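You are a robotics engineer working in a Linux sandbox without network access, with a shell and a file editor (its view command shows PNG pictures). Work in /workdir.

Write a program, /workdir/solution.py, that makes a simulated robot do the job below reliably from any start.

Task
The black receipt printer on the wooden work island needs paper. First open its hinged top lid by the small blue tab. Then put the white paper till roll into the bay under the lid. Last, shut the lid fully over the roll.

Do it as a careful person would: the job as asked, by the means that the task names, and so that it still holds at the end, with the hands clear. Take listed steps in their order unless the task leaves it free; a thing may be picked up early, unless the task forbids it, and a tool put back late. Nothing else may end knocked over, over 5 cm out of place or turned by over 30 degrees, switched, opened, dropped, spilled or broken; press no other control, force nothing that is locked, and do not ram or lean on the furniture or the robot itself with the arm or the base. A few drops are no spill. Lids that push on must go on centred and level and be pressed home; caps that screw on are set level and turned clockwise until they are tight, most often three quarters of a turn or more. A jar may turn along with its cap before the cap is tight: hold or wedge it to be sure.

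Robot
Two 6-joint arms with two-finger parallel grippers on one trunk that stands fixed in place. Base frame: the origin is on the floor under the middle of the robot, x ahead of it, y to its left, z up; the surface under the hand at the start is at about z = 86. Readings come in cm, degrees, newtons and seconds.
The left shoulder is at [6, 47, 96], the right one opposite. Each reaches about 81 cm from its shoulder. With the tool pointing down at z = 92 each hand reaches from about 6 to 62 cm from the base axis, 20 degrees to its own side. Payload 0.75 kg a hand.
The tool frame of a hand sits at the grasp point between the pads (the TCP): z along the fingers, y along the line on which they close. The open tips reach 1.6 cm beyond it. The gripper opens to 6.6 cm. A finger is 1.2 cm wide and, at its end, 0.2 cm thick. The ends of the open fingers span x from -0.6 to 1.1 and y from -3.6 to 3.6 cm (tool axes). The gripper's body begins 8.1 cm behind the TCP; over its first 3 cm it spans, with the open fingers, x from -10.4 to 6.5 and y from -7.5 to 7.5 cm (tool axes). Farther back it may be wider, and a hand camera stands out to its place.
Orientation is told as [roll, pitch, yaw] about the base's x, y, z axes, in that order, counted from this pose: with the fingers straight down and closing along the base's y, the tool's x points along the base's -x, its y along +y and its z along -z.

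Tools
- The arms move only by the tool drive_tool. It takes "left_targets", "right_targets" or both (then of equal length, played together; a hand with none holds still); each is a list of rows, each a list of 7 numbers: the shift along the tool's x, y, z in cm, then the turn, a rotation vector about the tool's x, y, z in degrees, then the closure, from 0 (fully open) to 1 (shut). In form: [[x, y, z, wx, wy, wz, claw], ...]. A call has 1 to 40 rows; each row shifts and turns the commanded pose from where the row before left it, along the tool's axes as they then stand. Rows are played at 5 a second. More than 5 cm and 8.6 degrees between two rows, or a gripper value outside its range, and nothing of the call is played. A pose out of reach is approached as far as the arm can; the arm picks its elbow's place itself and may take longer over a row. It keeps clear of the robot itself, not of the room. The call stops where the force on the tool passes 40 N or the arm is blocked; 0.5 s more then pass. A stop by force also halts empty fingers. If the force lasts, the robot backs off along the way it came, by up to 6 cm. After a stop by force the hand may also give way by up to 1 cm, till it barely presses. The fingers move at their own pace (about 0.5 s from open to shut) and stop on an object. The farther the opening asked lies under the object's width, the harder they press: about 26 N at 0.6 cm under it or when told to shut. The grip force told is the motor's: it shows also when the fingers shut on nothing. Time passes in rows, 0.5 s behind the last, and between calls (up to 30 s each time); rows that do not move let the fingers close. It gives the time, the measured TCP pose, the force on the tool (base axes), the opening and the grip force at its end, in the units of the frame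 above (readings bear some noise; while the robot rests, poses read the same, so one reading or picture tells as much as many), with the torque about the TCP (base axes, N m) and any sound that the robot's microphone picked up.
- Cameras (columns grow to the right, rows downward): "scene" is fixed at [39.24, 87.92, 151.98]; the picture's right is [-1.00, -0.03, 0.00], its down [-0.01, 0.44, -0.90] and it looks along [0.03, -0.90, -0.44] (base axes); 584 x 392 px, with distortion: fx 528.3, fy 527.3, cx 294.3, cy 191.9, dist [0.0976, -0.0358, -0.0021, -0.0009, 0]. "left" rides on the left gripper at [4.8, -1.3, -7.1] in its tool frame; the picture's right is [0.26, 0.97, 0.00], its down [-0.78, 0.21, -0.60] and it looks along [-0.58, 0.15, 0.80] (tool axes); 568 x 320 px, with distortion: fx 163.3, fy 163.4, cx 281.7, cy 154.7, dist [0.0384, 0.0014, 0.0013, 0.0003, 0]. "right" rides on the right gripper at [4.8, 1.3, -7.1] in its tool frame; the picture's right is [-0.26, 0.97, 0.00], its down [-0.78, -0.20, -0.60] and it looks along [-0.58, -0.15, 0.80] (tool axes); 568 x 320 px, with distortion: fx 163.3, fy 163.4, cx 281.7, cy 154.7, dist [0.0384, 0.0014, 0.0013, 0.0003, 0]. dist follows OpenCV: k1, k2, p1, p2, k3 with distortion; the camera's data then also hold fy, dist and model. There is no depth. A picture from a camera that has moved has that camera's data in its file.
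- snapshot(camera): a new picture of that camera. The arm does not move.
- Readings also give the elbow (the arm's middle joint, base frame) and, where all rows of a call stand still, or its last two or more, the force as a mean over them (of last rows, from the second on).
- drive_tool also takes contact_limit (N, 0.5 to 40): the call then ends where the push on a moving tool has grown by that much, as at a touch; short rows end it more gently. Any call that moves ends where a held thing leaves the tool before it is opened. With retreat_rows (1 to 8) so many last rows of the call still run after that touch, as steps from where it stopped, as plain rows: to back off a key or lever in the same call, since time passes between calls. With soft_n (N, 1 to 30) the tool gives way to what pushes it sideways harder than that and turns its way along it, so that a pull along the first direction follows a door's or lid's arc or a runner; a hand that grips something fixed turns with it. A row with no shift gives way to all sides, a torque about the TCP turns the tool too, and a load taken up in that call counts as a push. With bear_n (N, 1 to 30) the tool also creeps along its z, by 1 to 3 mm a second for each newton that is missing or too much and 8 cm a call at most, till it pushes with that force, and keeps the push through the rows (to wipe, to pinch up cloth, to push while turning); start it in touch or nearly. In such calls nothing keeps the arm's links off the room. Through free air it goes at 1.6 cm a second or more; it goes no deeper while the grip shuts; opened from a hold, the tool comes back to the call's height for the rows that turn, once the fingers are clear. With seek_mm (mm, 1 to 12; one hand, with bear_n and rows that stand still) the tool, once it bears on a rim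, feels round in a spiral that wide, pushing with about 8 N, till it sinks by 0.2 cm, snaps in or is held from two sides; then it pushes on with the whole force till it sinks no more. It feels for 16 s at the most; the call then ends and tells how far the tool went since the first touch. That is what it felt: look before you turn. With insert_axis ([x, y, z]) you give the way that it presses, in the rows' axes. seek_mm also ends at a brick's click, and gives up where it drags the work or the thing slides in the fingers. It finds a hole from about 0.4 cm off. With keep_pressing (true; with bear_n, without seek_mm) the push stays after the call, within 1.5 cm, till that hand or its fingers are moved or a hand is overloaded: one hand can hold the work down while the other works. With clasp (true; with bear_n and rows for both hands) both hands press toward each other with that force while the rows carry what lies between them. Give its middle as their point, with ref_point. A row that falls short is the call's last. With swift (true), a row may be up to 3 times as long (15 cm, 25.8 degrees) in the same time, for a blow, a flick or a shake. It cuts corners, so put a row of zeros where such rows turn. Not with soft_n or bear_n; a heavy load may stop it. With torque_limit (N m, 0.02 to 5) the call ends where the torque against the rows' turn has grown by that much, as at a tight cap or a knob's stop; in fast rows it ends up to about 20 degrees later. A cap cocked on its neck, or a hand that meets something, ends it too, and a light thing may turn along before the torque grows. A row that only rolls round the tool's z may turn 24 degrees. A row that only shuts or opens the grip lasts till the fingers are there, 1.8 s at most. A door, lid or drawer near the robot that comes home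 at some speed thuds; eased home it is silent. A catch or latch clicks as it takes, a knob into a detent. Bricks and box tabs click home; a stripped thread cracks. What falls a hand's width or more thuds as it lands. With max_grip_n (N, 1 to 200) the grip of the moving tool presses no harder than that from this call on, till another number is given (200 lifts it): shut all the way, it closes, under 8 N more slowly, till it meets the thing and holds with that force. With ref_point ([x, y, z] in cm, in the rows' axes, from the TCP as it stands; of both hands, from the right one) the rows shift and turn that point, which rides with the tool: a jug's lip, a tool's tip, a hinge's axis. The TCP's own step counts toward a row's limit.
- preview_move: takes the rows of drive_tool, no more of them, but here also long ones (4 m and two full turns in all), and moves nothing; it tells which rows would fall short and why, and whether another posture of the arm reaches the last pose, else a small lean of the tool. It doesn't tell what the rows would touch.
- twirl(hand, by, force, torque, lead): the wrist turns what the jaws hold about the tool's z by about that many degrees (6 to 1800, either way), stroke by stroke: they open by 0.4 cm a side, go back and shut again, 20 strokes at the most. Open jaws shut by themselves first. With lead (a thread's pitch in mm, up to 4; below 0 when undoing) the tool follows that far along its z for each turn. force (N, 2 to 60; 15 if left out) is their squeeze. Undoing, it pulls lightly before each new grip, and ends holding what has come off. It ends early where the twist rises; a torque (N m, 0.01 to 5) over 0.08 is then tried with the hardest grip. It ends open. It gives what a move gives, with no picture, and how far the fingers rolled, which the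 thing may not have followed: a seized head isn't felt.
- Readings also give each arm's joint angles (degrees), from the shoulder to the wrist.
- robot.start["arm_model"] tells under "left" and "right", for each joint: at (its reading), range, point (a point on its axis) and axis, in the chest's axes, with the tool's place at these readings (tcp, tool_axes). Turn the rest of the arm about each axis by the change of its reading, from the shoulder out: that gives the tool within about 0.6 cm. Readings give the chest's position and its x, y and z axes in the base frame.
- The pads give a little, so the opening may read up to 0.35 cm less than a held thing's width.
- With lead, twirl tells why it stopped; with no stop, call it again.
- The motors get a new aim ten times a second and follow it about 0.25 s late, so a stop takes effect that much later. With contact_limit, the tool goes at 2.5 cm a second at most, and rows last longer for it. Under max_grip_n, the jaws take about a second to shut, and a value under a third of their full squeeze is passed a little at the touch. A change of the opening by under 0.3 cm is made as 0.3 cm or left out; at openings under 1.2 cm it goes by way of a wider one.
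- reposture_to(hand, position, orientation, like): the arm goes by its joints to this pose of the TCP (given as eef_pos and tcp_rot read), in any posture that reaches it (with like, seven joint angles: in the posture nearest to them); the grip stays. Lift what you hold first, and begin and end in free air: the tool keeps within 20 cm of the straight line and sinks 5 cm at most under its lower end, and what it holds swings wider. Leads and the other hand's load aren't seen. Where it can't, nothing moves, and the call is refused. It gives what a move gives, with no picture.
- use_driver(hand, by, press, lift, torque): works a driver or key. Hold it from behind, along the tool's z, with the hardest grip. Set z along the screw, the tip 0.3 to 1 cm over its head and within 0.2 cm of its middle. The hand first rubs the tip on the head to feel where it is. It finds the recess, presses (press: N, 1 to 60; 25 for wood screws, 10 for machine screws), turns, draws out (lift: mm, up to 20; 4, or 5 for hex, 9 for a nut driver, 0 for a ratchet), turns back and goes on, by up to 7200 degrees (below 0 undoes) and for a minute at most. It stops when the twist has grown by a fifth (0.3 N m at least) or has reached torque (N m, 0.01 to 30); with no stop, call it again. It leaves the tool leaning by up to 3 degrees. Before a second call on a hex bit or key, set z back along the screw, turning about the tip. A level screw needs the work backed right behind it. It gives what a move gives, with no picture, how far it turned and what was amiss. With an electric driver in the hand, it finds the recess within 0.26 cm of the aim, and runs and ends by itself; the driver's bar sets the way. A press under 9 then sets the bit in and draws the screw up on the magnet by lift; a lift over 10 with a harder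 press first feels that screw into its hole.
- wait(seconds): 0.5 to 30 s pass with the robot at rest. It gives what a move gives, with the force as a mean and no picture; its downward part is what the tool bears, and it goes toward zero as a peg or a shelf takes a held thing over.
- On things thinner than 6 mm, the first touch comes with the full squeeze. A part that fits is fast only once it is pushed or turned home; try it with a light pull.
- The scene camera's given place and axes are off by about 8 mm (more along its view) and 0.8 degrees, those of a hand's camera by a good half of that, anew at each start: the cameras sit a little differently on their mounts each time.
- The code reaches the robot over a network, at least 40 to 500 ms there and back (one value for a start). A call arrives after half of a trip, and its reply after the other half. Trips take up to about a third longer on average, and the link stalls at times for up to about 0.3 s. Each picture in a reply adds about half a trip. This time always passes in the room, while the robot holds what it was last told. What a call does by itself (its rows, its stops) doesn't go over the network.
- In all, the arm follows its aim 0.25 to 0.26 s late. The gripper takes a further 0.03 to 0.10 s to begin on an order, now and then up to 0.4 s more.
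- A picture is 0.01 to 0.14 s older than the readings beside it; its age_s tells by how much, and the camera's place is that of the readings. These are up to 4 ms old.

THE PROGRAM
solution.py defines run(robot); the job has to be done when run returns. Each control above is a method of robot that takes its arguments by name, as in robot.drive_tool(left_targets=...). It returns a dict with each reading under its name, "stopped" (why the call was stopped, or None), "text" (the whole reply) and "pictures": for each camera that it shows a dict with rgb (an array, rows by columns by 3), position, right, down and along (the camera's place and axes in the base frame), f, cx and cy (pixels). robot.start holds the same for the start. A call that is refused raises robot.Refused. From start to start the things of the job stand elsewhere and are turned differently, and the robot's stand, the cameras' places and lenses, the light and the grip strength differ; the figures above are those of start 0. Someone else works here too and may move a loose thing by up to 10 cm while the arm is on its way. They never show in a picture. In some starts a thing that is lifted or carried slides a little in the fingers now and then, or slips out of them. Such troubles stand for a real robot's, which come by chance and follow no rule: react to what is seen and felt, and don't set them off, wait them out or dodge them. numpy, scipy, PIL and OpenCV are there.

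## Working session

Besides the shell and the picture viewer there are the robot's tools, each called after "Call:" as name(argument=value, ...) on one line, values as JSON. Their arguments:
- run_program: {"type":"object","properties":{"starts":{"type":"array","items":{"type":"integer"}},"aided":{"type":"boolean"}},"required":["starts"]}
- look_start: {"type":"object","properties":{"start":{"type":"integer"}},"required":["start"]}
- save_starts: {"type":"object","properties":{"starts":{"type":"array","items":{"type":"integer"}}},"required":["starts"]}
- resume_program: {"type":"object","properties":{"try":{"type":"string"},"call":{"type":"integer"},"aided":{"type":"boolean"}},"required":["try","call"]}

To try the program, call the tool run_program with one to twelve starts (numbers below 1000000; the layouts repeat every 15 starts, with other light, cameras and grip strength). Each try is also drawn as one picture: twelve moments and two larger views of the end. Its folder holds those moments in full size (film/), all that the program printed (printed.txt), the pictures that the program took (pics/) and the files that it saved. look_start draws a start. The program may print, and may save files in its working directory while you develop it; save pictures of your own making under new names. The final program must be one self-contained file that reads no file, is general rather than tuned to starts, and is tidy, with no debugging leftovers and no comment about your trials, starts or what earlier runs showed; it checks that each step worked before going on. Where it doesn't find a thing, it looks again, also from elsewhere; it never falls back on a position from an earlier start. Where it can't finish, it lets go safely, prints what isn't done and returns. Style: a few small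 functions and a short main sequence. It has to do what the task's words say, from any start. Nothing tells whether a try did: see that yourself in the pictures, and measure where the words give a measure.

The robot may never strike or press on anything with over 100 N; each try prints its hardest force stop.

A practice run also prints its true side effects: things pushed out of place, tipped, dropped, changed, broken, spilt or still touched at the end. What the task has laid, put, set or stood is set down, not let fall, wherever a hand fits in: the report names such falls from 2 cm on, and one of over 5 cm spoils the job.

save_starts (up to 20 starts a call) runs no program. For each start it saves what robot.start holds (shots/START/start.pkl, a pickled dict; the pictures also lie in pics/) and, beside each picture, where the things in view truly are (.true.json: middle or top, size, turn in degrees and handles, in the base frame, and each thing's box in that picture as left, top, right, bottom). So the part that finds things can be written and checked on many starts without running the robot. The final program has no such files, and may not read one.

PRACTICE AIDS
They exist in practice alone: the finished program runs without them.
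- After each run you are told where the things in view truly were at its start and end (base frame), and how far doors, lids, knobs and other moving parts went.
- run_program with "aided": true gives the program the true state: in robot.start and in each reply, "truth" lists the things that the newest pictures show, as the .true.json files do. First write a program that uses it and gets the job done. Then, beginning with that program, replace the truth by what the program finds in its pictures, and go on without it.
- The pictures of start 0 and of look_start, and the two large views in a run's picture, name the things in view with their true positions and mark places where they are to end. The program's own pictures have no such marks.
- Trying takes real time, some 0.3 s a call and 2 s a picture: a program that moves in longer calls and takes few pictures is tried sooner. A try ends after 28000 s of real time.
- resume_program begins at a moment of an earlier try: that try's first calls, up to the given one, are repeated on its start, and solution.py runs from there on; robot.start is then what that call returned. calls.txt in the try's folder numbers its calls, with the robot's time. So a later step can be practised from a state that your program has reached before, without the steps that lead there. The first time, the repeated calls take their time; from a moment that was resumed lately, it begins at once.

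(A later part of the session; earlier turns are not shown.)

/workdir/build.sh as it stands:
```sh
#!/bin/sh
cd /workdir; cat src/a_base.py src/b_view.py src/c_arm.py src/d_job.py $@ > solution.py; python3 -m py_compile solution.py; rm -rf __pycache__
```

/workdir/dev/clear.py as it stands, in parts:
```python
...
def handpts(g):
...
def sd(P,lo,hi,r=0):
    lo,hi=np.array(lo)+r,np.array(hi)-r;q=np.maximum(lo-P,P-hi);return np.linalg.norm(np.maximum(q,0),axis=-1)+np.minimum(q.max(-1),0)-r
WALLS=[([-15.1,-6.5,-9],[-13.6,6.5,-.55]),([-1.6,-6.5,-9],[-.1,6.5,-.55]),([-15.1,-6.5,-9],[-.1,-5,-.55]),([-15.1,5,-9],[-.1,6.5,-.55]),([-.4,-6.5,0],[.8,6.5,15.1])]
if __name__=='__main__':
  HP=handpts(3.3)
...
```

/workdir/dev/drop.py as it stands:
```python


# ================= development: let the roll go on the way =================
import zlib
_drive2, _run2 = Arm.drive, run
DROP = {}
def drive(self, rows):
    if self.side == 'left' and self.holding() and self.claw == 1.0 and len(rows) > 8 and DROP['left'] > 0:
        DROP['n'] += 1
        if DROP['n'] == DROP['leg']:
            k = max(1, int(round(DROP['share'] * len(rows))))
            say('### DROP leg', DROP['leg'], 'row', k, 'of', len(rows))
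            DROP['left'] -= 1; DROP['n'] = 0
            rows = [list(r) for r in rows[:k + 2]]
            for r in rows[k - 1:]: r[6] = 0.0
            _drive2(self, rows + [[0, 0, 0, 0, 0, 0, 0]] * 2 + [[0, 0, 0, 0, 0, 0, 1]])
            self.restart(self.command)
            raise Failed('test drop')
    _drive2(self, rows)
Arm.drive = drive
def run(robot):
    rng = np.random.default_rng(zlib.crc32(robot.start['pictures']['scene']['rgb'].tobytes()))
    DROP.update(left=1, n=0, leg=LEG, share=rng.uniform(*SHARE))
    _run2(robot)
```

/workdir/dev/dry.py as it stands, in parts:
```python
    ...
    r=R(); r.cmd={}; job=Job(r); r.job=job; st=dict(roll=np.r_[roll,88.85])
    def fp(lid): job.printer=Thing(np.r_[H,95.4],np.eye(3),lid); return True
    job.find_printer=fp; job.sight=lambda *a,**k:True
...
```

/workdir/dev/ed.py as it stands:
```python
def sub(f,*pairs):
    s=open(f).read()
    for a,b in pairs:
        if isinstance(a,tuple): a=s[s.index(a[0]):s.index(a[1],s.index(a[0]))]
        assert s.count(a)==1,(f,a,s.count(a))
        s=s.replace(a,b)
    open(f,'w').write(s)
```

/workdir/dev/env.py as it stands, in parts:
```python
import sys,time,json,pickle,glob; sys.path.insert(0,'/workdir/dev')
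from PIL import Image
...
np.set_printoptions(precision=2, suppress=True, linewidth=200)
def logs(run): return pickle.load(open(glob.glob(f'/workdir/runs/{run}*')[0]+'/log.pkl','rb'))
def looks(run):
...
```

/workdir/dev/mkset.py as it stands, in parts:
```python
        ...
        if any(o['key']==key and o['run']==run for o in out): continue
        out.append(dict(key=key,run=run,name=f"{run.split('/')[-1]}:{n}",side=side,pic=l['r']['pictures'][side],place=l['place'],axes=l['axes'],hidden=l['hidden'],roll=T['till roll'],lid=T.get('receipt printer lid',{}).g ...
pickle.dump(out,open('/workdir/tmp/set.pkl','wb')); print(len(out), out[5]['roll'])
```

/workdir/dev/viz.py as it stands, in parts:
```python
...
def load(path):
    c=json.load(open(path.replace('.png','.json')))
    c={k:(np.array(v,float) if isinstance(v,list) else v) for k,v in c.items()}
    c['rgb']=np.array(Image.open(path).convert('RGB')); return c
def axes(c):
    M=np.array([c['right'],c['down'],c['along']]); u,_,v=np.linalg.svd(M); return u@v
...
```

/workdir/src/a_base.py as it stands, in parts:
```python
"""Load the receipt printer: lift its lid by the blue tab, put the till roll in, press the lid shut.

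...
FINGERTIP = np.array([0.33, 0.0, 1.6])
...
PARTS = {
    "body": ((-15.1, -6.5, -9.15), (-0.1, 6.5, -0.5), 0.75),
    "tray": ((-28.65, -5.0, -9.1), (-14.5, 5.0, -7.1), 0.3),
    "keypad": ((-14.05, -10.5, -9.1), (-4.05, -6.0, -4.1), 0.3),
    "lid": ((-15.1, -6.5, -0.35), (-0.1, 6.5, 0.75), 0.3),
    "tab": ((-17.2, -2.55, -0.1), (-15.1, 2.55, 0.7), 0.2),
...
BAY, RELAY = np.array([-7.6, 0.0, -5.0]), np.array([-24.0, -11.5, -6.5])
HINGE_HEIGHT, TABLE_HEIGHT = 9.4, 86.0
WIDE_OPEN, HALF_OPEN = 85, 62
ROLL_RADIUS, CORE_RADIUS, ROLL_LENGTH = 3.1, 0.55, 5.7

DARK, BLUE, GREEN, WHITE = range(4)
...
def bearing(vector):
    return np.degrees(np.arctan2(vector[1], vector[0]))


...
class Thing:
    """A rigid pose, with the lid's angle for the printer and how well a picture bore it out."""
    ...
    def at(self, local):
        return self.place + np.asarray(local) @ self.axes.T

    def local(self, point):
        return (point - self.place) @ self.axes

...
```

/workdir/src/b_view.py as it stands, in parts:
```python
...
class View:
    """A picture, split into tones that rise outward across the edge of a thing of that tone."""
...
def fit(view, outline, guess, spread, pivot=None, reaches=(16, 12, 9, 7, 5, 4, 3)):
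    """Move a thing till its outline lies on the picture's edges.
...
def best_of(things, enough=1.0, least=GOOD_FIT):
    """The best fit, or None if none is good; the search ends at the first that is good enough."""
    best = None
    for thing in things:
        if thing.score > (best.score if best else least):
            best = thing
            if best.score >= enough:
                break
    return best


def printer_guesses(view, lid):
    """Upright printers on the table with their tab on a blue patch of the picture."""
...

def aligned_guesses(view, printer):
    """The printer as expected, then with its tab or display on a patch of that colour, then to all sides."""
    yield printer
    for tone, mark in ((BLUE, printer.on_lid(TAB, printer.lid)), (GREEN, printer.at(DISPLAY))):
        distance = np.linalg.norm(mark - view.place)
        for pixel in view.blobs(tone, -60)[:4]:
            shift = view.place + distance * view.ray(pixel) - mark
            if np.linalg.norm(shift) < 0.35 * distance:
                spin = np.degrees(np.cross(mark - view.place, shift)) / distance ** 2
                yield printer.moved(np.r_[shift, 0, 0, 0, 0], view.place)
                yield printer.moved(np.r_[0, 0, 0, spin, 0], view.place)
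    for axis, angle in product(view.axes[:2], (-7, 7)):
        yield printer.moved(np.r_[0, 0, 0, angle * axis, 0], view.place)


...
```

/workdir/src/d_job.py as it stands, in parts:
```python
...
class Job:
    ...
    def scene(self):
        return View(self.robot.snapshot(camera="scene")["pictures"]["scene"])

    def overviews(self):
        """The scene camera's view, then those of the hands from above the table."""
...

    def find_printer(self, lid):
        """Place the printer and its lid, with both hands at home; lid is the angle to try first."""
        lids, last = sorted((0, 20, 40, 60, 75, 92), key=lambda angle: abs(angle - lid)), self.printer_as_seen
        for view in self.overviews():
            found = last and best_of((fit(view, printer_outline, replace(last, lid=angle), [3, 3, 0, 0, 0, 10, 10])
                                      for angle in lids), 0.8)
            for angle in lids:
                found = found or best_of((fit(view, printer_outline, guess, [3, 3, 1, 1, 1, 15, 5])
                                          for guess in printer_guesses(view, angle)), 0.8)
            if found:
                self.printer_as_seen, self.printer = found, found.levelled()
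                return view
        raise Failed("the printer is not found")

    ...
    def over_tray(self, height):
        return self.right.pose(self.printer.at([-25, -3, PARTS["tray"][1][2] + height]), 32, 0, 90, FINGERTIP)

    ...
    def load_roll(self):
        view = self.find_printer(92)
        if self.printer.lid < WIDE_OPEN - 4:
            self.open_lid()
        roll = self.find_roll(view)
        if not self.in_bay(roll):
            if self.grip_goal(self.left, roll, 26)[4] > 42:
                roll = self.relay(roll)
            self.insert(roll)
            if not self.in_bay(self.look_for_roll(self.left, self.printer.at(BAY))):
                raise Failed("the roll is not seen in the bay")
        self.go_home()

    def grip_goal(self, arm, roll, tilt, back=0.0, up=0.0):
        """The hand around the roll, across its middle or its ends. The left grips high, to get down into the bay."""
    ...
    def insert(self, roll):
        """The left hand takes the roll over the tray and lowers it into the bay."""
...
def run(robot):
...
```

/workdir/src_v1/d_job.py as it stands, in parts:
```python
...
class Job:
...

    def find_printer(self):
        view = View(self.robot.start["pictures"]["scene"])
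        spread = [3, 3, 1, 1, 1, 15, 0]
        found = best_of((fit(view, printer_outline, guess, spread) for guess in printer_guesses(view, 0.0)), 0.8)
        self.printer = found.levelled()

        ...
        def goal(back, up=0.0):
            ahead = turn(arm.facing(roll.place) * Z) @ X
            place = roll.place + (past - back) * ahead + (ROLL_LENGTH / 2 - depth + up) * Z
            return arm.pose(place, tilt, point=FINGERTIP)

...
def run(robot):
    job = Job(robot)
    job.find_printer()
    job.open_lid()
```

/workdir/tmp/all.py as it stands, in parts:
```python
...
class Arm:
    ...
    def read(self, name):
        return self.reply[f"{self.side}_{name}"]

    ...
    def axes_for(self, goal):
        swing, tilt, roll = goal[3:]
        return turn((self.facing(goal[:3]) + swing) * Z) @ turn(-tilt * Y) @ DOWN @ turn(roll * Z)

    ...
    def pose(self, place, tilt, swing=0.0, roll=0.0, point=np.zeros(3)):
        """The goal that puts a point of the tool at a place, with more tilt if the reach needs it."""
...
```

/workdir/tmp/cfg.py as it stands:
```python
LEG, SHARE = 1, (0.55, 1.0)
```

```bash
cd /workdir && cat dev/clear.py; cat > tmp/e.py <<'EOF'
import sys; sys.path.insert(0,'dev')
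from ed import sub
sub('src/b_view.py',
("def aligned_guesses(",'''def spot_printer(view, last):
    """The printer in a view from afar: about where it was last seen, else under any blue patch."""
    def with_any_lid(printer):
        return best_of(fit(view, printer_outline, replace(printer, lid=angle), [3, 3, 0, 0, 0, 10, 10])
                       for angle in LID_ANGLES)

    found = last and with_any_lid(last)
    if found and found.score > 0.7:
        return found
    guesses = (guess for angle in LID_ANGLES for guess in printer_guesses(view, angle))
    rough = best_of((fit(view, printer_outline, guess, [3, 3, 1, 1, 1, 15, 5]) for guess in guesses), 0.78)
    return best_of([found, rough, rough and with_any_lid(rough)])


def aligned_guesses('''),
("        if thing.score > (best","        if thing and thing.score > (best"))
sub('src/a_base.py',("WIDE_OPEN, HALF_OPEN = 85, 62\n","WIDE_OPEN, HALF_OPEN = 85, 62\nLID_ANGLES = (0, 92, 75, 60, 45, 30, 15)\n"))
sub('src/d_job.py',
(("    def find_printer(self, lid):","            if found:"),'''    def find_printer(self):
        """Place the printer and its lid, with both hands at home."""
        for view in self.overviews():
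            found = spot_printer(view, self.printer_as_seen)
'''))
s=open('src/d_job.py').read()
import re
s=re.sub(r'find_printer\(\d+\)','find_printer()',s); open('src/d_job.py','w').write(s)
EOF
python3 tmp/e.py; sed -i 's/def fp(lid): job.printer=Thing(np.r_\[H,95.4\],np.eye(3),lid); return True/lids=iter([0,92,92,92,48,0])\n    def fp(): job.printer=Thing(np.r_[H,95.4],np.eye(3),next(lids)); return True/' dev/dry.py
cat > dev/t_lid.py <<'EOF'
"""spot_printer on the logged scene views: first sighting and later ones."""
import sys; sys.path.insert(0,'/workdir/dev')
from env import *
from multiprocessing import Pool
def one(run):
    out=[]; last=None; seen=set()
    for n,l in enumerate(l for l in pickle.load(open(run+'/log.pkl','rb')) if l['kind']=='look'):
        if l['side']!='scene': continue
        T={t['name']:t for t in l['r'].get('truth',[])}; lid=T.get('receipt printer lid',{}).get('now')
        key=(lid,tuple(T.get('till roll',{}).get('centre',[])))
        if key in seen or lid is None: continue
        seen.add(key); v=View(l['r']['pictures']['scene']); t0=time.process_time()
        f=spot_printer(v,last); dt=time.process_time()-t0
        wrong=0
        if f:
            F=[fit(v,printer_outline,replace(f,lid=a),[3,3,0,0,0,10,10]) for a in LID_ANGLES]
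            wrong=max([t.score for t in F if abs(t.lid-lid)>8]+[0]); last=f
        out.append((run.split('/')[-1],n,lid,f and round(float(f.score),2),f and round(float(f.lid-lid),1),round(float(wrong),2),round(dt,1),f and round(bearing(f.axes[:,0]),1)))
    return out
if __name__=='__main__':
    R=sum(Pool(2).map(one,sorted(glob.glob('/workdir/runs/'+sys.argv[1])),1),[])
    print(len(R),'none',[r for r in R if not r[3]]); R=[r for r in R if r[3]]
    for name,k in (('low',lambda r:r[3]),('liderr',lambda r:-abs(r[4])),('margin',lambda r:r[3]-r[5]),('time',lambda r:-r[6]),('yaw',lambda r:-abs(r[7]))):
        print(name); [print('  ',*r) for r in sorted(R,key=k)[:5]]
EOF
time python3 dev/t_lid.py '02[0-4]_*'
```

```text
from lib0 import *
def handpts(g):
    P=[]
    for d in np.arange(0,6.6,.4):
        for x in np.linspace(-.2-.35*d,.8+.22*d,4):
            for s in(-1,1): P.append((x,s*(g+.2+.37*d),1.6-d)); P.append((x,s*g,1.6-d))
    for z in(-5.5,-6.5,-7.5):
        for x in(-2.6,0,2.9):
            for s in(-1,1): P.append((x,s*(g+2.9),z))
    for z in(-8.1,-11):
        for x in(-3,3):
            for y in np.linspace(-7.5,7.5,7): P.append((x,y,z))
        for y in(-3,0,3): P+= [(6.5,y,z),(-10.4,y,z),(-7,y,z)]
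    P+=[(6,y,-6.6) for y in(-2.5,0,2.5)]
    return np.array(P)
def sd(P,lo,hi,r=0):
    lo,hi=np.array(lo)+r,np.array(hi)-r;q=np.maximum(lo-P,P-hi);return np.linalg.norm(np.maximum(q,0),axis=-1)+np.minimum(q.max(-1),0)-r
WALLS=[([-15.1,-6.5,-9],[-13.6,6.5,-.55]),([-1.6,-6.5,-9],[-.1,6.5,-.55]),([-15.1,-6.5,-9],[-.1,-5,-.55]),([-15.1,5,-9],[-.1,6.5,-.55]),([-.4,-6.5,0],[.8,6.5,15.1])]
if __name__=='__main__':
  HP=handpts(3.3)
  for H in([65.9,.6,95.4],[70.9,5.6,95.4],[65.9,5.6,95.4],[65.9,15.6,95.4]):
   for depth,drop in((2.0,0),(1.5,0),(1.5,.6),(1.5,1.2)):
    best=(-9,)
    for az in range(-90,-19,5):
      for tilt in range(10,61,2):
        R=aim(az,tilt);Q=(HP-[.3,0,1.2])@R.T
        X,Y=np.meshgrid(np.arange(-10,-4.6,.4),np.arange(-1.8,1.9,.2));C=np.c_[X.ravel(),Y.ravel(),np.full(X.size,-7.9+5.7-depth+.4+drop)]
        W=np.linalg.norm(C+H-R@[.3,0,21.2]-[6,47,96],axis=1);C=C[W<59.8]
        if not len(C): continue
        cl=np.min([sd(C[:,None]+Q,*w).min(1) for w in WALLS],axis=0)
        cl=np.minimum(cl,np.minimum(6-abs(C[:,0]+7.6),5-abs(C[:,1]))-3.1);k=cl.argmax()
        if cl[k]>best[0]: best=(round(cl[k],2),az,tilt,C[k])
    print(H,depth,drop,best)
207 none []
low
   024_start36 29 -0.0 0.72 -0.7 0.56 0.3 -1.2
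   020_start5 28 -0.0 0.73 -0.1 0.43 0.4 0.2
   021_start11 32 44.1 0.73 2.8 0.71 0.3 -0.3
   022_start28 24 -0.0 0.74 1.1 0.62 0.4 -2.6
   023_start36 25 93.5 0.74 -1.2 0.56 0.4 -0.2
liderr
   021_start1 22 49.9 0.82 -9.7 0.82 0.3 -2.1
   023_start48 10 93.9 0.81 -3.1 0.66 0.4 -0.2
   023_start48 19 93.9 0.83 -3.0 0.64 0.4 -0.4
   023_start48 4 93.9 0.83 -2.9 0.64 0.4 -0.3
   021_start11 32 44.1 0.73 2.8 0.71 0.3 -0.3
margin
   021_start1 22 49.9 0.82 -9.7 0.82 0.3 -2.1
   021_start11 32 44.1 0.73 2.8 0.71 0.3 -0.3
   023_start48 22 46.8 0.81 -1.4 0.73 0.4 -0.7
   022_start28 22 42.3 0.82 -0.8 0.73 0.4 -2.4
   024_start88 23 94.0 0.79 -1.0 0.69 0.3 -1.1
time
   022_start28 0 -0.0 0.77 0.0 0.65 25.2 -0.7
   022_start33 0 -0.0 0.79 0.9 0.56 13.6 0.6
   020_start5 0 -0.0 0.76 0.1 0.6 7.4 0.9
   023_start36 0 -0.0 0.76 -0.5 0.6 2.9 0.2
   024_start36 0 -0.0 0.76 -0.5 0.6 2.7 0.2
yaw
   021_start4 4 92.4 0.91 -0.7 0.67 0.3 -2.7
   021_start4 14 92.4 0.91 -0.7 0.68 0.3 -2.7
   021_start4 23 92.4 0.92 -0.7 0.68 0.3 -2.7
   021_start4 26 48.0 0.88 0.2 0.65 0.3 -2.6
   021_start4 28 -0.0 0.89 0.4 0.56 0.3 -2.6
real	1m41.633s
user	3m20.530s
sys	0m0.635s
```

```bash
cd /workdir && cat > dev/map1.py <<'EOF'
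import sys; sys.path.insert(0,'/workdir/dev')
from clear import handpts, sd
exec(''.join(open(f'/workdir/src/{f}.py').read() for f in ('a_base','b_view','c_arm','d_job')))
import pickle
class R: start=pickle.load(open('/workdir/shots/1/start.pkl','rb'))
job=Job(R())
def hand(arm,goal,g): return Thing(goal[:3],arm.axes_for(goal)).at(handpts(g))
for H in ((65.4,5.9),(65.4,.9),(70.4,10.9)):
    job.printer=Thing(np.r_[H,95.4],np.eye(3),0)
    P=job.printer.local(hand(job.right,job.over_tray(0),0.))
    low=P[(P[:,2]<-3.4)&(P[:,1]<-5)]
    print(H,'right hand points under the roll top, off the tray:',low.round(1).tolist()[:12])
    boxes=[PARTS[k][:2] for k in ('body','keypad','tray')]+[((-.4,-6.5,0),(.8,6.5,17))]
    print('  pick clearance (L direct / r relay), rows y local, cols x local', list(range(-34,-1,2)))
    for y in range(14,-24,-2):
        line=''
        for x in range(-34,-1,2):
            c=np.array([x,y,-6.55]); on=min(sd(np.array([[x,y,-8.]]),*b)[0] for b in boxes[:2])
            tr=sd(np.array([[x,y,-8.]]),*boxes[2])[0]
            if on<3.1: line+='    .'; continue
            if tr==0 or tr<0: c[2]+=2.2
            elif tr<3.1: line+='    -'; continue
            roll=Thing(job.printer.at(c),np.eye(3)); t=job.grip_goal(job.left,roll,26)[4]
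            if t>42: arm,t=job.right,20
            else: arm=job.left; t=max(t,job.left.pose(job.printer.at(BAY+[-.2,-1,1.15]),26,point=FINGERTIP)[4])
            cl=min(sd(job.printer.local(hand(arm,job.grip_goal(arm,roll,t,b,u),3.3)),*bx).min() for b,u in((0,0),(4,0),(4,5)) for bx in boxes)
            line+=f" {arm.side[0].upper() if cl<.4 else arm.side[0]}{min(cl,9.9):3.1f}" if cl>=0 else f" {arm.side[0].upper()}!!!"
        print(f'{y:4d}',line)
EOF
python3 dev/map1.py
```

```text
(65.4, 5.9) right hand points under the roll top, off the tray: [[-25.1, -5.2, -5.9], [-25.1, -5.6, -5.6], [-25.8, -5.1, -5.6], [-25.2, -5.9, -5.4], [-24.6, -5.1, -4.7], [-24.6, -5.1, -4.7], [-25.9, -5.4, -5.4], [-25.3, -6.3, -5.1], [-24.6, -5.3, -4.4], [-24.6, -5.3, -4.4], [-26.1, -5.8, -5.1], [-26.8, -5.2, -5.1]]
  pick clearance (L direct / r relay), rows y local, cols x local [-34, -32, -30, -28, -26, -24, -22, -20, -18, -16, -14, -12, -10, -8, -6, -4, -2]
  14  l9.6 l8.1 l6.9 l6.2 l6.1 l6.0 l6.0 l6.0 l5.8 l4.6 l3.6 l3.1 l3.0 l3.0 l2.9 l2.9 l2.9
  12  l8.6 l6.9 l5.4 l4.5 l4.3 l4.3 l4.2 l4.2 l4.2 l3.0 l1.9 l1.2 l1.2 l1.1 l1.1 l1.0 l0.9
  10  l7.1 l6.0 l4.3 l3.0 l2.7 l2.7 l2.7 l2.6 l2.6 l2.2 L0.2 L!!! L!!! L!!! L!!! L!!! L!!!
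   8  l5.3 l4.9 l3.8    -    -    -    -    -    -    .    .    .    .    .    .    .    .
   6  l3.7 l3.1    -    -    -    -    -    -    .    .    .    .    .    .    .    .    .
   4  l2.8 l1.9    - l3.8 l3.6 l3.6 l3.6 l1.8    .    .    .    .    .    .    .    .    .
   2  l2.8 l1.5    - l3.6 l3.6 l3.6 l3.5 l1.6    .    .    .    .    .    .    .    .    .
   0  l2.8 l1.5    - l3.6 l3.6 l3.6 l3.5 l1.5    .    .    .    .    .    .    .    .    .
  -2  l2.7 l1.5    - l3.6 l3.6 l3.6 l3.4 l1.5    .    .    .    .    .    .    .    .    .
  -4  l2.7 l1.5    - l3.6 l3.6 l3.6 l3.3 l1.4    .    .    .    .    .    .    .    .    .
  -6  l2.7 l1.5    -    -    -    -    -    -    .    .    .    .    .    .    .    .    .
  -8  l3.0 l2.0 l1.5    -    -    -    -    -    -    .    .    .    .    .    .    .    .
 -10  l4.0 l2.6 l1.5 l1.4 l1.4 l1.4 l1.4 l1.0 L!!!    .    .    .    .    .    .    .    .
 -12  l4.6 l3.1 l2.3 l2.3 l2.3 l2.2 l2.2 l1.7 L0.3    .    .    .    .    .    .    .    .
 -14  l5.3 l4.2 l3.6 l3.6 l3.6 l3.6 l3.6 l2.4 l1.0 r3.5 r1.5 R!!! R!!! R!!! R!!! R!!! R!!!
 -16  l6.2 l5.3 l5.0 l5.0 l4.9 l4.8 l4.7 l3.3 r6.0 r4.2 r2.6 r1.5 r1.5 r1.5 r1.6 r1.7 r1.8
 -18  l7.3 l6.6 l6.3 l6.2 l5.2 l4.5 r8.8 r8.1 r7.0 r5.4 r4.0 r3.4 r3.3 r3.3 r3.4 r3.5 r3.6
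 -20  l8.1 l7.4 l6.9 l6.0 l4.9 r9.9 r9.9 r9.4 r8.2 r6.7 r5.7 r5.2 r5.2 r5.2 r5.2 r5.3 r5.4
 -22  l8.7 l7.9 l7.3 r9.9 r9.9 r9.9 r9.9 r9.9 r9.5 r8.3 r7.4 r7.1 r7.1 r7.0 r7.0 r7.1 r7.2
(65.4, 0.9) right hand points under the roll top, off the tray: [[-25.2, -5.2, -5.9], [-25.3, -5.6, -5.6], [-25.9, -5.1, -5.6], [-25.4, -5.9, -5.4], [-24.7, -5.1, -4.7], [-24.7, -5.1, -4.7], [-26.0, -5.4, -5.4], [-25.5, -6.3, -5.1], [-24.7, -5.4, -4.4], [-24.7, -5.4, -4.4], [-26.2, -5.7, -5.1], [-26.9, -5.1, -5.1]]
  pick clearance (L direct / r relay), rows y local, cols x local [-34, -32, -30, -28, -26, -24, -22, -20, -18, -16, -14, -12, -10, -8, -6, -4, -2]
  14  l9.9 l8.5 l7.2 l6.5 l6.3 l6.2 l6.2 l6.1 l6.1 l4.8 l4.2 l3.8 l3.7 l3.6 l3.6 l3.5 l3.4
  12  l8.9 l7.2 l5.8 l4.7 l4.5 l4.4 l4.4 l4.3 l4.3 l3.3 l2.3 l2.0 l1.8 l1.7 l1.7 l1.6 l1.6
  10  l6.9 l6.3 l4.6 l3.3 l2.9 l2.8 l2.8 l2.7 l2.7 l2.4 l0.5 L0.1 L!!! L!!! L!!! L!!! L!!!
   8  l5.1 l4.8 l4.1    -    -    -    -    -    -    .    .    .    .    .    .    .    .
   6  l3.6 l3.0    -    -    -    -    -    -    .    .    .    .    .    .    .    .    .
   4  l2.8 l1.7    - l3.7 l3.6 l3.6 l3.6 l1.8    .    .    .    .    .    .    .    .    .
   2  l2.7 l1.4    - l3.6 l3.6 l3.6 l3.6 l1.7    .    .    .    .    .    .    .    .    .
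   0  l2.7 l1.4    - l3.6 l3.6 l3.6 l3.6 l1.7    .    .    .    .    .    .    .    .    .
  -2  l2.6 l1.4    - l3.6 l3.6 l3.6 l3.5 l1.6    .    .    .    .    .    .    .    .    .
  -4  l2.6 l1.4    - l3.6 l3.6 l3.6 l3.5 l1.6    .    .    .    .    .    .    .    .    .
  -6  l2.6 l1.4    -    -    -    -    -    -    .    .    .    .    .    .    .    .    .
  -8  l3.0 l2.0 l1.4    -    -    -    -    -    -    .    .    .    .    .    .    .    .
 -10  l3.8 l2.4 l1.4 l1.4 l1.4 l1.4 l1.4 l1.2 L!!!    .    .    .    .    .    .    .    .
 -12  l4.3 l2.9 l2.2 l2.2 l2.2 l2.2 l2.2 r3.8 r3.6    .    .    .    .    .    .    .    .
 -14  l4.9 l3.8 l3.3 l3.3 l3.3 l3.3 r5.8 r5.7 r5.4 r3.3 r1.2 R!!! R!!! R!!! R!!! R!!! R!!!
 -16  l5.7 l4.8 l4.4 l4.4 r7.8 r7.7 r7.7 r7.2 r5.7 r3.9 r2.3 r1.4 r1.3 r1.3 r1.3 r1.4 r1.5
 -18  l6.4 l5.7 r9.9 r9.8 r9.6 r9.6 r8.7 r8.2 r6.7 r5.0 r3.7 r3.2 r3.2 r3.2 r3.1 r3.2 r3.3
 -20  r9.9 r9.9 r9.9 r9.9 r9.9 r9.9 r9.9 r9.5 r7.8 r6.4 r5.4 r5.1 r5.1 r5.0 r5.0 r5.0 r5.1
 -22  r9.9 r9.9 r9.9 r9.9 r9.9 r9.9 r9.9 r9.9 r9.1 r8.0 r7.2 r7.0 r6.9 r6.9 r6.9 r6.9 r7.0
(70.4, 10.9) right hand points under the roll top, off the tray: [[-25.1, -5.2, -5.9], [-25.2, -5.6, -5.7], [-25.8, -5.1, -5.7], [-25.3, -5.9, -5.4], [-24.7, -5.1, -4.7], [-24.7, -5.1, -4.7], [-26.0, -5.4, -5.4], [-25.4, -6.3, -5.1], [-24.7, -5.4, -4.4], [-24.7, -5.4, -4.4], [-26.1, -5.7, -5.1], [-26.9, -5.2, -5.1]]
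  pick clearance (L direct / r relay), rows y local, cols x local [-34, -32, -30, -28, -26, -24, -22, -20, -18, -16, -14, -12, -10, -8, -6, -4, -2]
  14  l9.0 l7.6 l6.5 l5.9 l5.9 l5.9 l5.9 l5.9 l5.4 l4.3 l3.3 l2.9 l2.8 l2.8 l2.8 l2.7 l2.7
  12  l8.0 l6.4 l5.0 l4.2 l4.1 l4.1 l4.1 l4.1 l4.0 l2.6 l1.6 l1.0 l1.0 l0.9 l0.9 l0.9 l0.8
  10  l7.4 l5.5 l3.8 l2.7 l2.5 l2.5 l2.5 l2.4 l2.4 l1.7 L!!! L!!! L!!! L!!! L!!! L!!! L!!!
   8  l5.8 l5.3 l3.4    -    -    -    -    -    -    .    .    .    .    .    .    .    .
   6  l4.2 l3.5    -    -    -    -    -    -    .    .    .    .    .    .    .    .    .
   4  l3.1 l2.1    - l3.9 l3.6 l3.6 l3.6 l2.2    .    .    .    .    .    .    .    .    .
   2  l3.0 l1.6    - l3.6 l3.6 l3.6 l3.6 l2.1    .    .    .    .    .    .    .    .    .
   0  l2.9 l1.6    - l3.6 l3.6 l3.6 l3.6 l2.0    .    .    .    .    .    .    .    .    .
  -2  l2.9 l1.6    - l3.6 l3.6 l3.6 l3.6 l1.9    .    .    .    .    .    .    .    .    .
  -4  l2.9 l1.6    - l3.6 l3.6 l3.6 l3.6 l1.9    .    .    .    .    .    .    .    .    .
  -6  l2.8 l1.5    -    -    -    -    -    -    .    .    .    .    .    .    .    .    .
  -8  l3.0 l1.8 l1.7    -    -    -    -    -    -    .    .    .    .    .    .    .    .
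 -10  l4.0 l3.1 l1.7 l1.4 l1.4 l1.4 l1.4 l1.4 L!!!    .    .    .    .    .    .    .    .
 -12  l5.1 l3.5 l2.4 l2.2 l2.2 l2.2 l2.2 l2.0 l0.4    .    .    .    .    .    .    .    .
 -14  l5.7 l4.4 l3.6 l3.5 l3.5 l3.5 l3.5 l2.9 l1.3 L!!! r1.5 R0.2 R0.2 R0.3 R0.3 R0.3 R0.4
 -16  l6.6 l5.5 l4.8 l4.7 l4.7 l4.7 l4.8 l3.8 l2.2 r4.2 r2.7 r2.0 r2.0 r2.1 r2.2 r2.2 r2.3
 -18  l7.5 l6.6 l6.1 l6.0 l5.9 l5.3 l4.7 r8.1 r7.0 r5.5 r4.3 r3.8 r3.8 r3.9 r4.0 r4.1 r4.2
 -20  l8.3 l7.5 l7.0 l6.9 l6.3 l5.3 r9.9 r9.4 r8.2 r6.8 r5.9 r5.5 r5.7 r5.8 r5.9 r6.0 r6.1
 -22  l9.2 l8.5 l8.1 l7.7 l6.5 r9.9 r9.9 r9.9 r9.6 r8.3 r7.5 r7.3 r7.4 r7.6 r7.7 r7.8 r7.9
```

```bash
cd /workdir && cat > tmp/e.py <<'EOF'
import sys; sys.path.insert(0,'dev')
from ed import sub
sub('src/d_job.py',
('''            if self.grip_goal(self.left, roll, 26)[4] > 42:
''','''            x, y, _ = self.printer.local(roll.place)
            if self.grip_goal(self.left, roll, 26)[4] > 42 or (x > -19.5 and y < -8):
'''))
EOF
python3 tmp/e.py; echo "LEG, SHARE = 2, (0.15, 1.0)" > tmp/cfg.py; ./build.sh dev/debug.py dev/drop.py tmp/cfg.py
```

```text
(no output)
```

Call:
run_program(starts=[118,123,133,138,148,153], aided=true)

```text
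start 118: the program ran to its end; ended at 219 s after 108 calls; force stops 0; side effects: none; picture: runs/027_start118/film.png
truly, at the start (base frame, cm): receipt printer lid middle [57.6, 5.9, 95.5], turned to -0.0 degrees (shut 0.0, open 95.0); till roll middle [38.1, -11.4, 88.8], turned 3.0 degrees
truly, at the end (base frame, cm): receipt printer lid middle [57.6, 6.0, 95.5], turned to -0.0 degrees (shut 0.0, open 95.0); till roll middle [55.1, 4.6, 90.5], turned 87.0 degrees; receipt roll bay top [58.0, 5.9, 87.5], turned -92.0 degrees
truly, parts that move: receipt printer lid turns from 0 (shut) to 95 (open) degrees: -0 at the start, -0 to 94.2 on the way, -0 at the end; receipt print button slides from 0 (shut) to 3 (open) mm: -0 at the start, -0 to -0 on the way, -0 at the end; maker stamp slides from 0 (shut) to 16 (open) mm: -0 at the start, -0 to -0 on the way, -0 at the end
load_roll: the roll is not where it was
load_roll: test drop
The roll is in the bay and the lid is shut.

start 123: the program ran to its end; ended at 215 s after 104 calls; force stops 0; side effects: none; picture: runs/027_start123/film.png
truly, at the start (base frame, cm): receipt printer lid middle [57.6, 5.9, 95.5], turned to -0.0 degrees (shut 0.0, open 95.0); till roll middle [39.3, -12.2, 88.8], turned 127.0 degrees
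truly, at the end (base frame, cm): receipt printer lid middle [57.6, 5.9, 95.5], turned to -0.0 degrees (shut 0.0, open 95.0); till roll middle [58.0, 4.5, 90.3], turned 173.0 degrees; receipt roll bay top [58.1, 5.9, 87.5], turned -91.0 degrees
truly, parts that move: receipt printer lid turns from 0 (shut) to 95 (open) degrees: -0 at the start, -0 to 94.1 on the way, -0 at the end; receipt print button slides from 0 (shut) to 3 (open) mm: -0 at the start, -0 to -0 on the way, -0 at the end; maker stamp slides from 0 (shut) to 16 (open) mm: -0 at the start, -0 to -0 on the way, -0 at the end
load_roll: test drop
The roll is in the bay and the lid is shut.

start 133: the program ran to its end; ended at 235 s after 100 calls; force stops 0; side effects: none; picture: runs/027_start133/film.png
truly, at the start (base frame, cm): receipt printer lid middle [57.6, 5.9, 95.5], turned to -0.0 degrees (shut 0.0, open 95.0); till roll middle [38.1, -11.4, 88.8], turned 3.0 degrees
truly, at the end (base frame, cm): receipt printer lid middle [57.6, 6.0, 95.5], turned to -0.0 degrees (shut 0.0, open 95.0); till roll middle [58.4, 5.1, 90.6], turned 52.0 degrees; receipt roll bay top [58.0, 6.0, 87.5], turned -91.0 degrees
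truly, parts that move: receipt printer lid turns from 0 (shut) to 95 (open) degrees: -0 at the start, -0 to 94.1 on the way, -0 at the end; receipt print button slides from 0 (shut) to 3 (open) mm: -0 at the start, -0 to -0 on the way, -0 at the end; maker stamp slides from 0 (shut) to 16 (open) mm: -0 at the start, -0 to -0 on the way, -0 at the end
load_roll: test drop
The roll is in the bay and the lid is shut.

start 138: the program ran to its end; ended at 206 s after 70 calls; force stops 0; side effects: none; picture: runs/027_start138/film.png
truly, at the start (base frame, cm): receipt printer lid middle [57.6, 5.9, 95.5], turned to -0.0 degrees (shut 0.0, open 95.0); till roll middle [39.3, -12.2, 88.8], turned 127.0 degrees
truly, at the end (base frame, cm): receipt printer lid middle [57.6, 5.9, 95.5], turned to -0.0 degrees (shut 0.0, open 95.0); till roll middle [55.6, 4.8, 90.5], turned 95.0 degrees; receipt roll bay top [58.0, 5.9, 87.5], turned -90.0 degrees
truly, parts that move: receipt printer lid turns from 0 (shut) to 95 (open) degrees: -0 at the start, -0 to 94.6 on the way, -0 at the end; receipt print button slides from 0 (shut) to 3 (open) mm: -0 at the start, -0 to -0 on the way, -0 at the end; maker stamp slides from 0 (shut) to 16 (open) mm: -0 at the start, -0 to -0 on the way, -0 at the end
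load_roll: test drop
The roll is in the bay and the lid is shut.

start 148: the program ran to its end; ended at 260 s after 124 calls; force stops 0; side effects: none; picture: runs/027_start148/film.png
truly, at the start (base frame, cm): receipt printer lid middle [57.6, 5.9, 95.5], turned to -0.0 degrees (shut 0.0, open 95.0); till roll middle [38.1, -11.4, 88.8], turned 3.0 degrees
truly, at the end (base frame, cm): receipt printer lid middle [57.6, 6.0, 95.5], turned to -0.0 degrees (shut 0.0, open 95.0); till roll middle [60.8, 6.3, 90.4], turned 18.0 degrees; receipt roll bay top [58.0, 6.0, 87.5], turned -91.0 degrees
truly, parts that move: receipt printer lid turns from 0 (shut) to 95 (open) degrees: -0 at the start, -0 to 95 on the way, -0 at the end; receipt print button slides from 0 (shut) to 3 (open) mm: -0 at the start, -0 to -0 on the way, -0 at the end; maker stamp slides from 0 (shut) to 16 (open) mm: -0 at the start, -0 to -0 on the way, -0 at the end
load_roll: test drop
load_roll: the left arm stopped: stopped in row 4 (left hand): the held thing left the tool; the commanded pose is now the measured one
The roll is in the bay and the lid is shut.

start 153: the program ran to its end; ended at 147 s after 71 calls; force stops 0; side effects: none; picture: runs/027_start153/film.png
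truly, at the start (base frame, cm): receipt printer lid middle [57.6, 5.9, 95.5], turned to -0.0 degrees (shut 0.0, open 95.0); till roll middle [39.3, -12.2, 88.8], turned 127.0 degrees
truly, at the end (base frame, cm): receipt printer lid middle [57.6, 6.0, 95.5], turned to -0.0 degrees (shut 0.0, open 95.0); till roll middle [56.3, 5.1, 90.3], turned 148.0 degrees; receipt roll bay top [58.0, 6.0, 87.5], turned -90.0 degrees
truly, parts that move: receipt printer lid turns from 0 (shut) to 95 (open) degrees: -0 at the start, -0 to 93.7 on the way, -0 at the end; receipt print button slides from 0 (shut) to 3 (open) mm: -0 at the start, -0 to -0 on the way, -0 at the end; maker stamp slides from 0 (shut) to 16 (open) mm: -0 at the start, -0 to -0 on the way, -0 at the end
load_roll: test drop
The roll is in the bay and the lid is shut.
```

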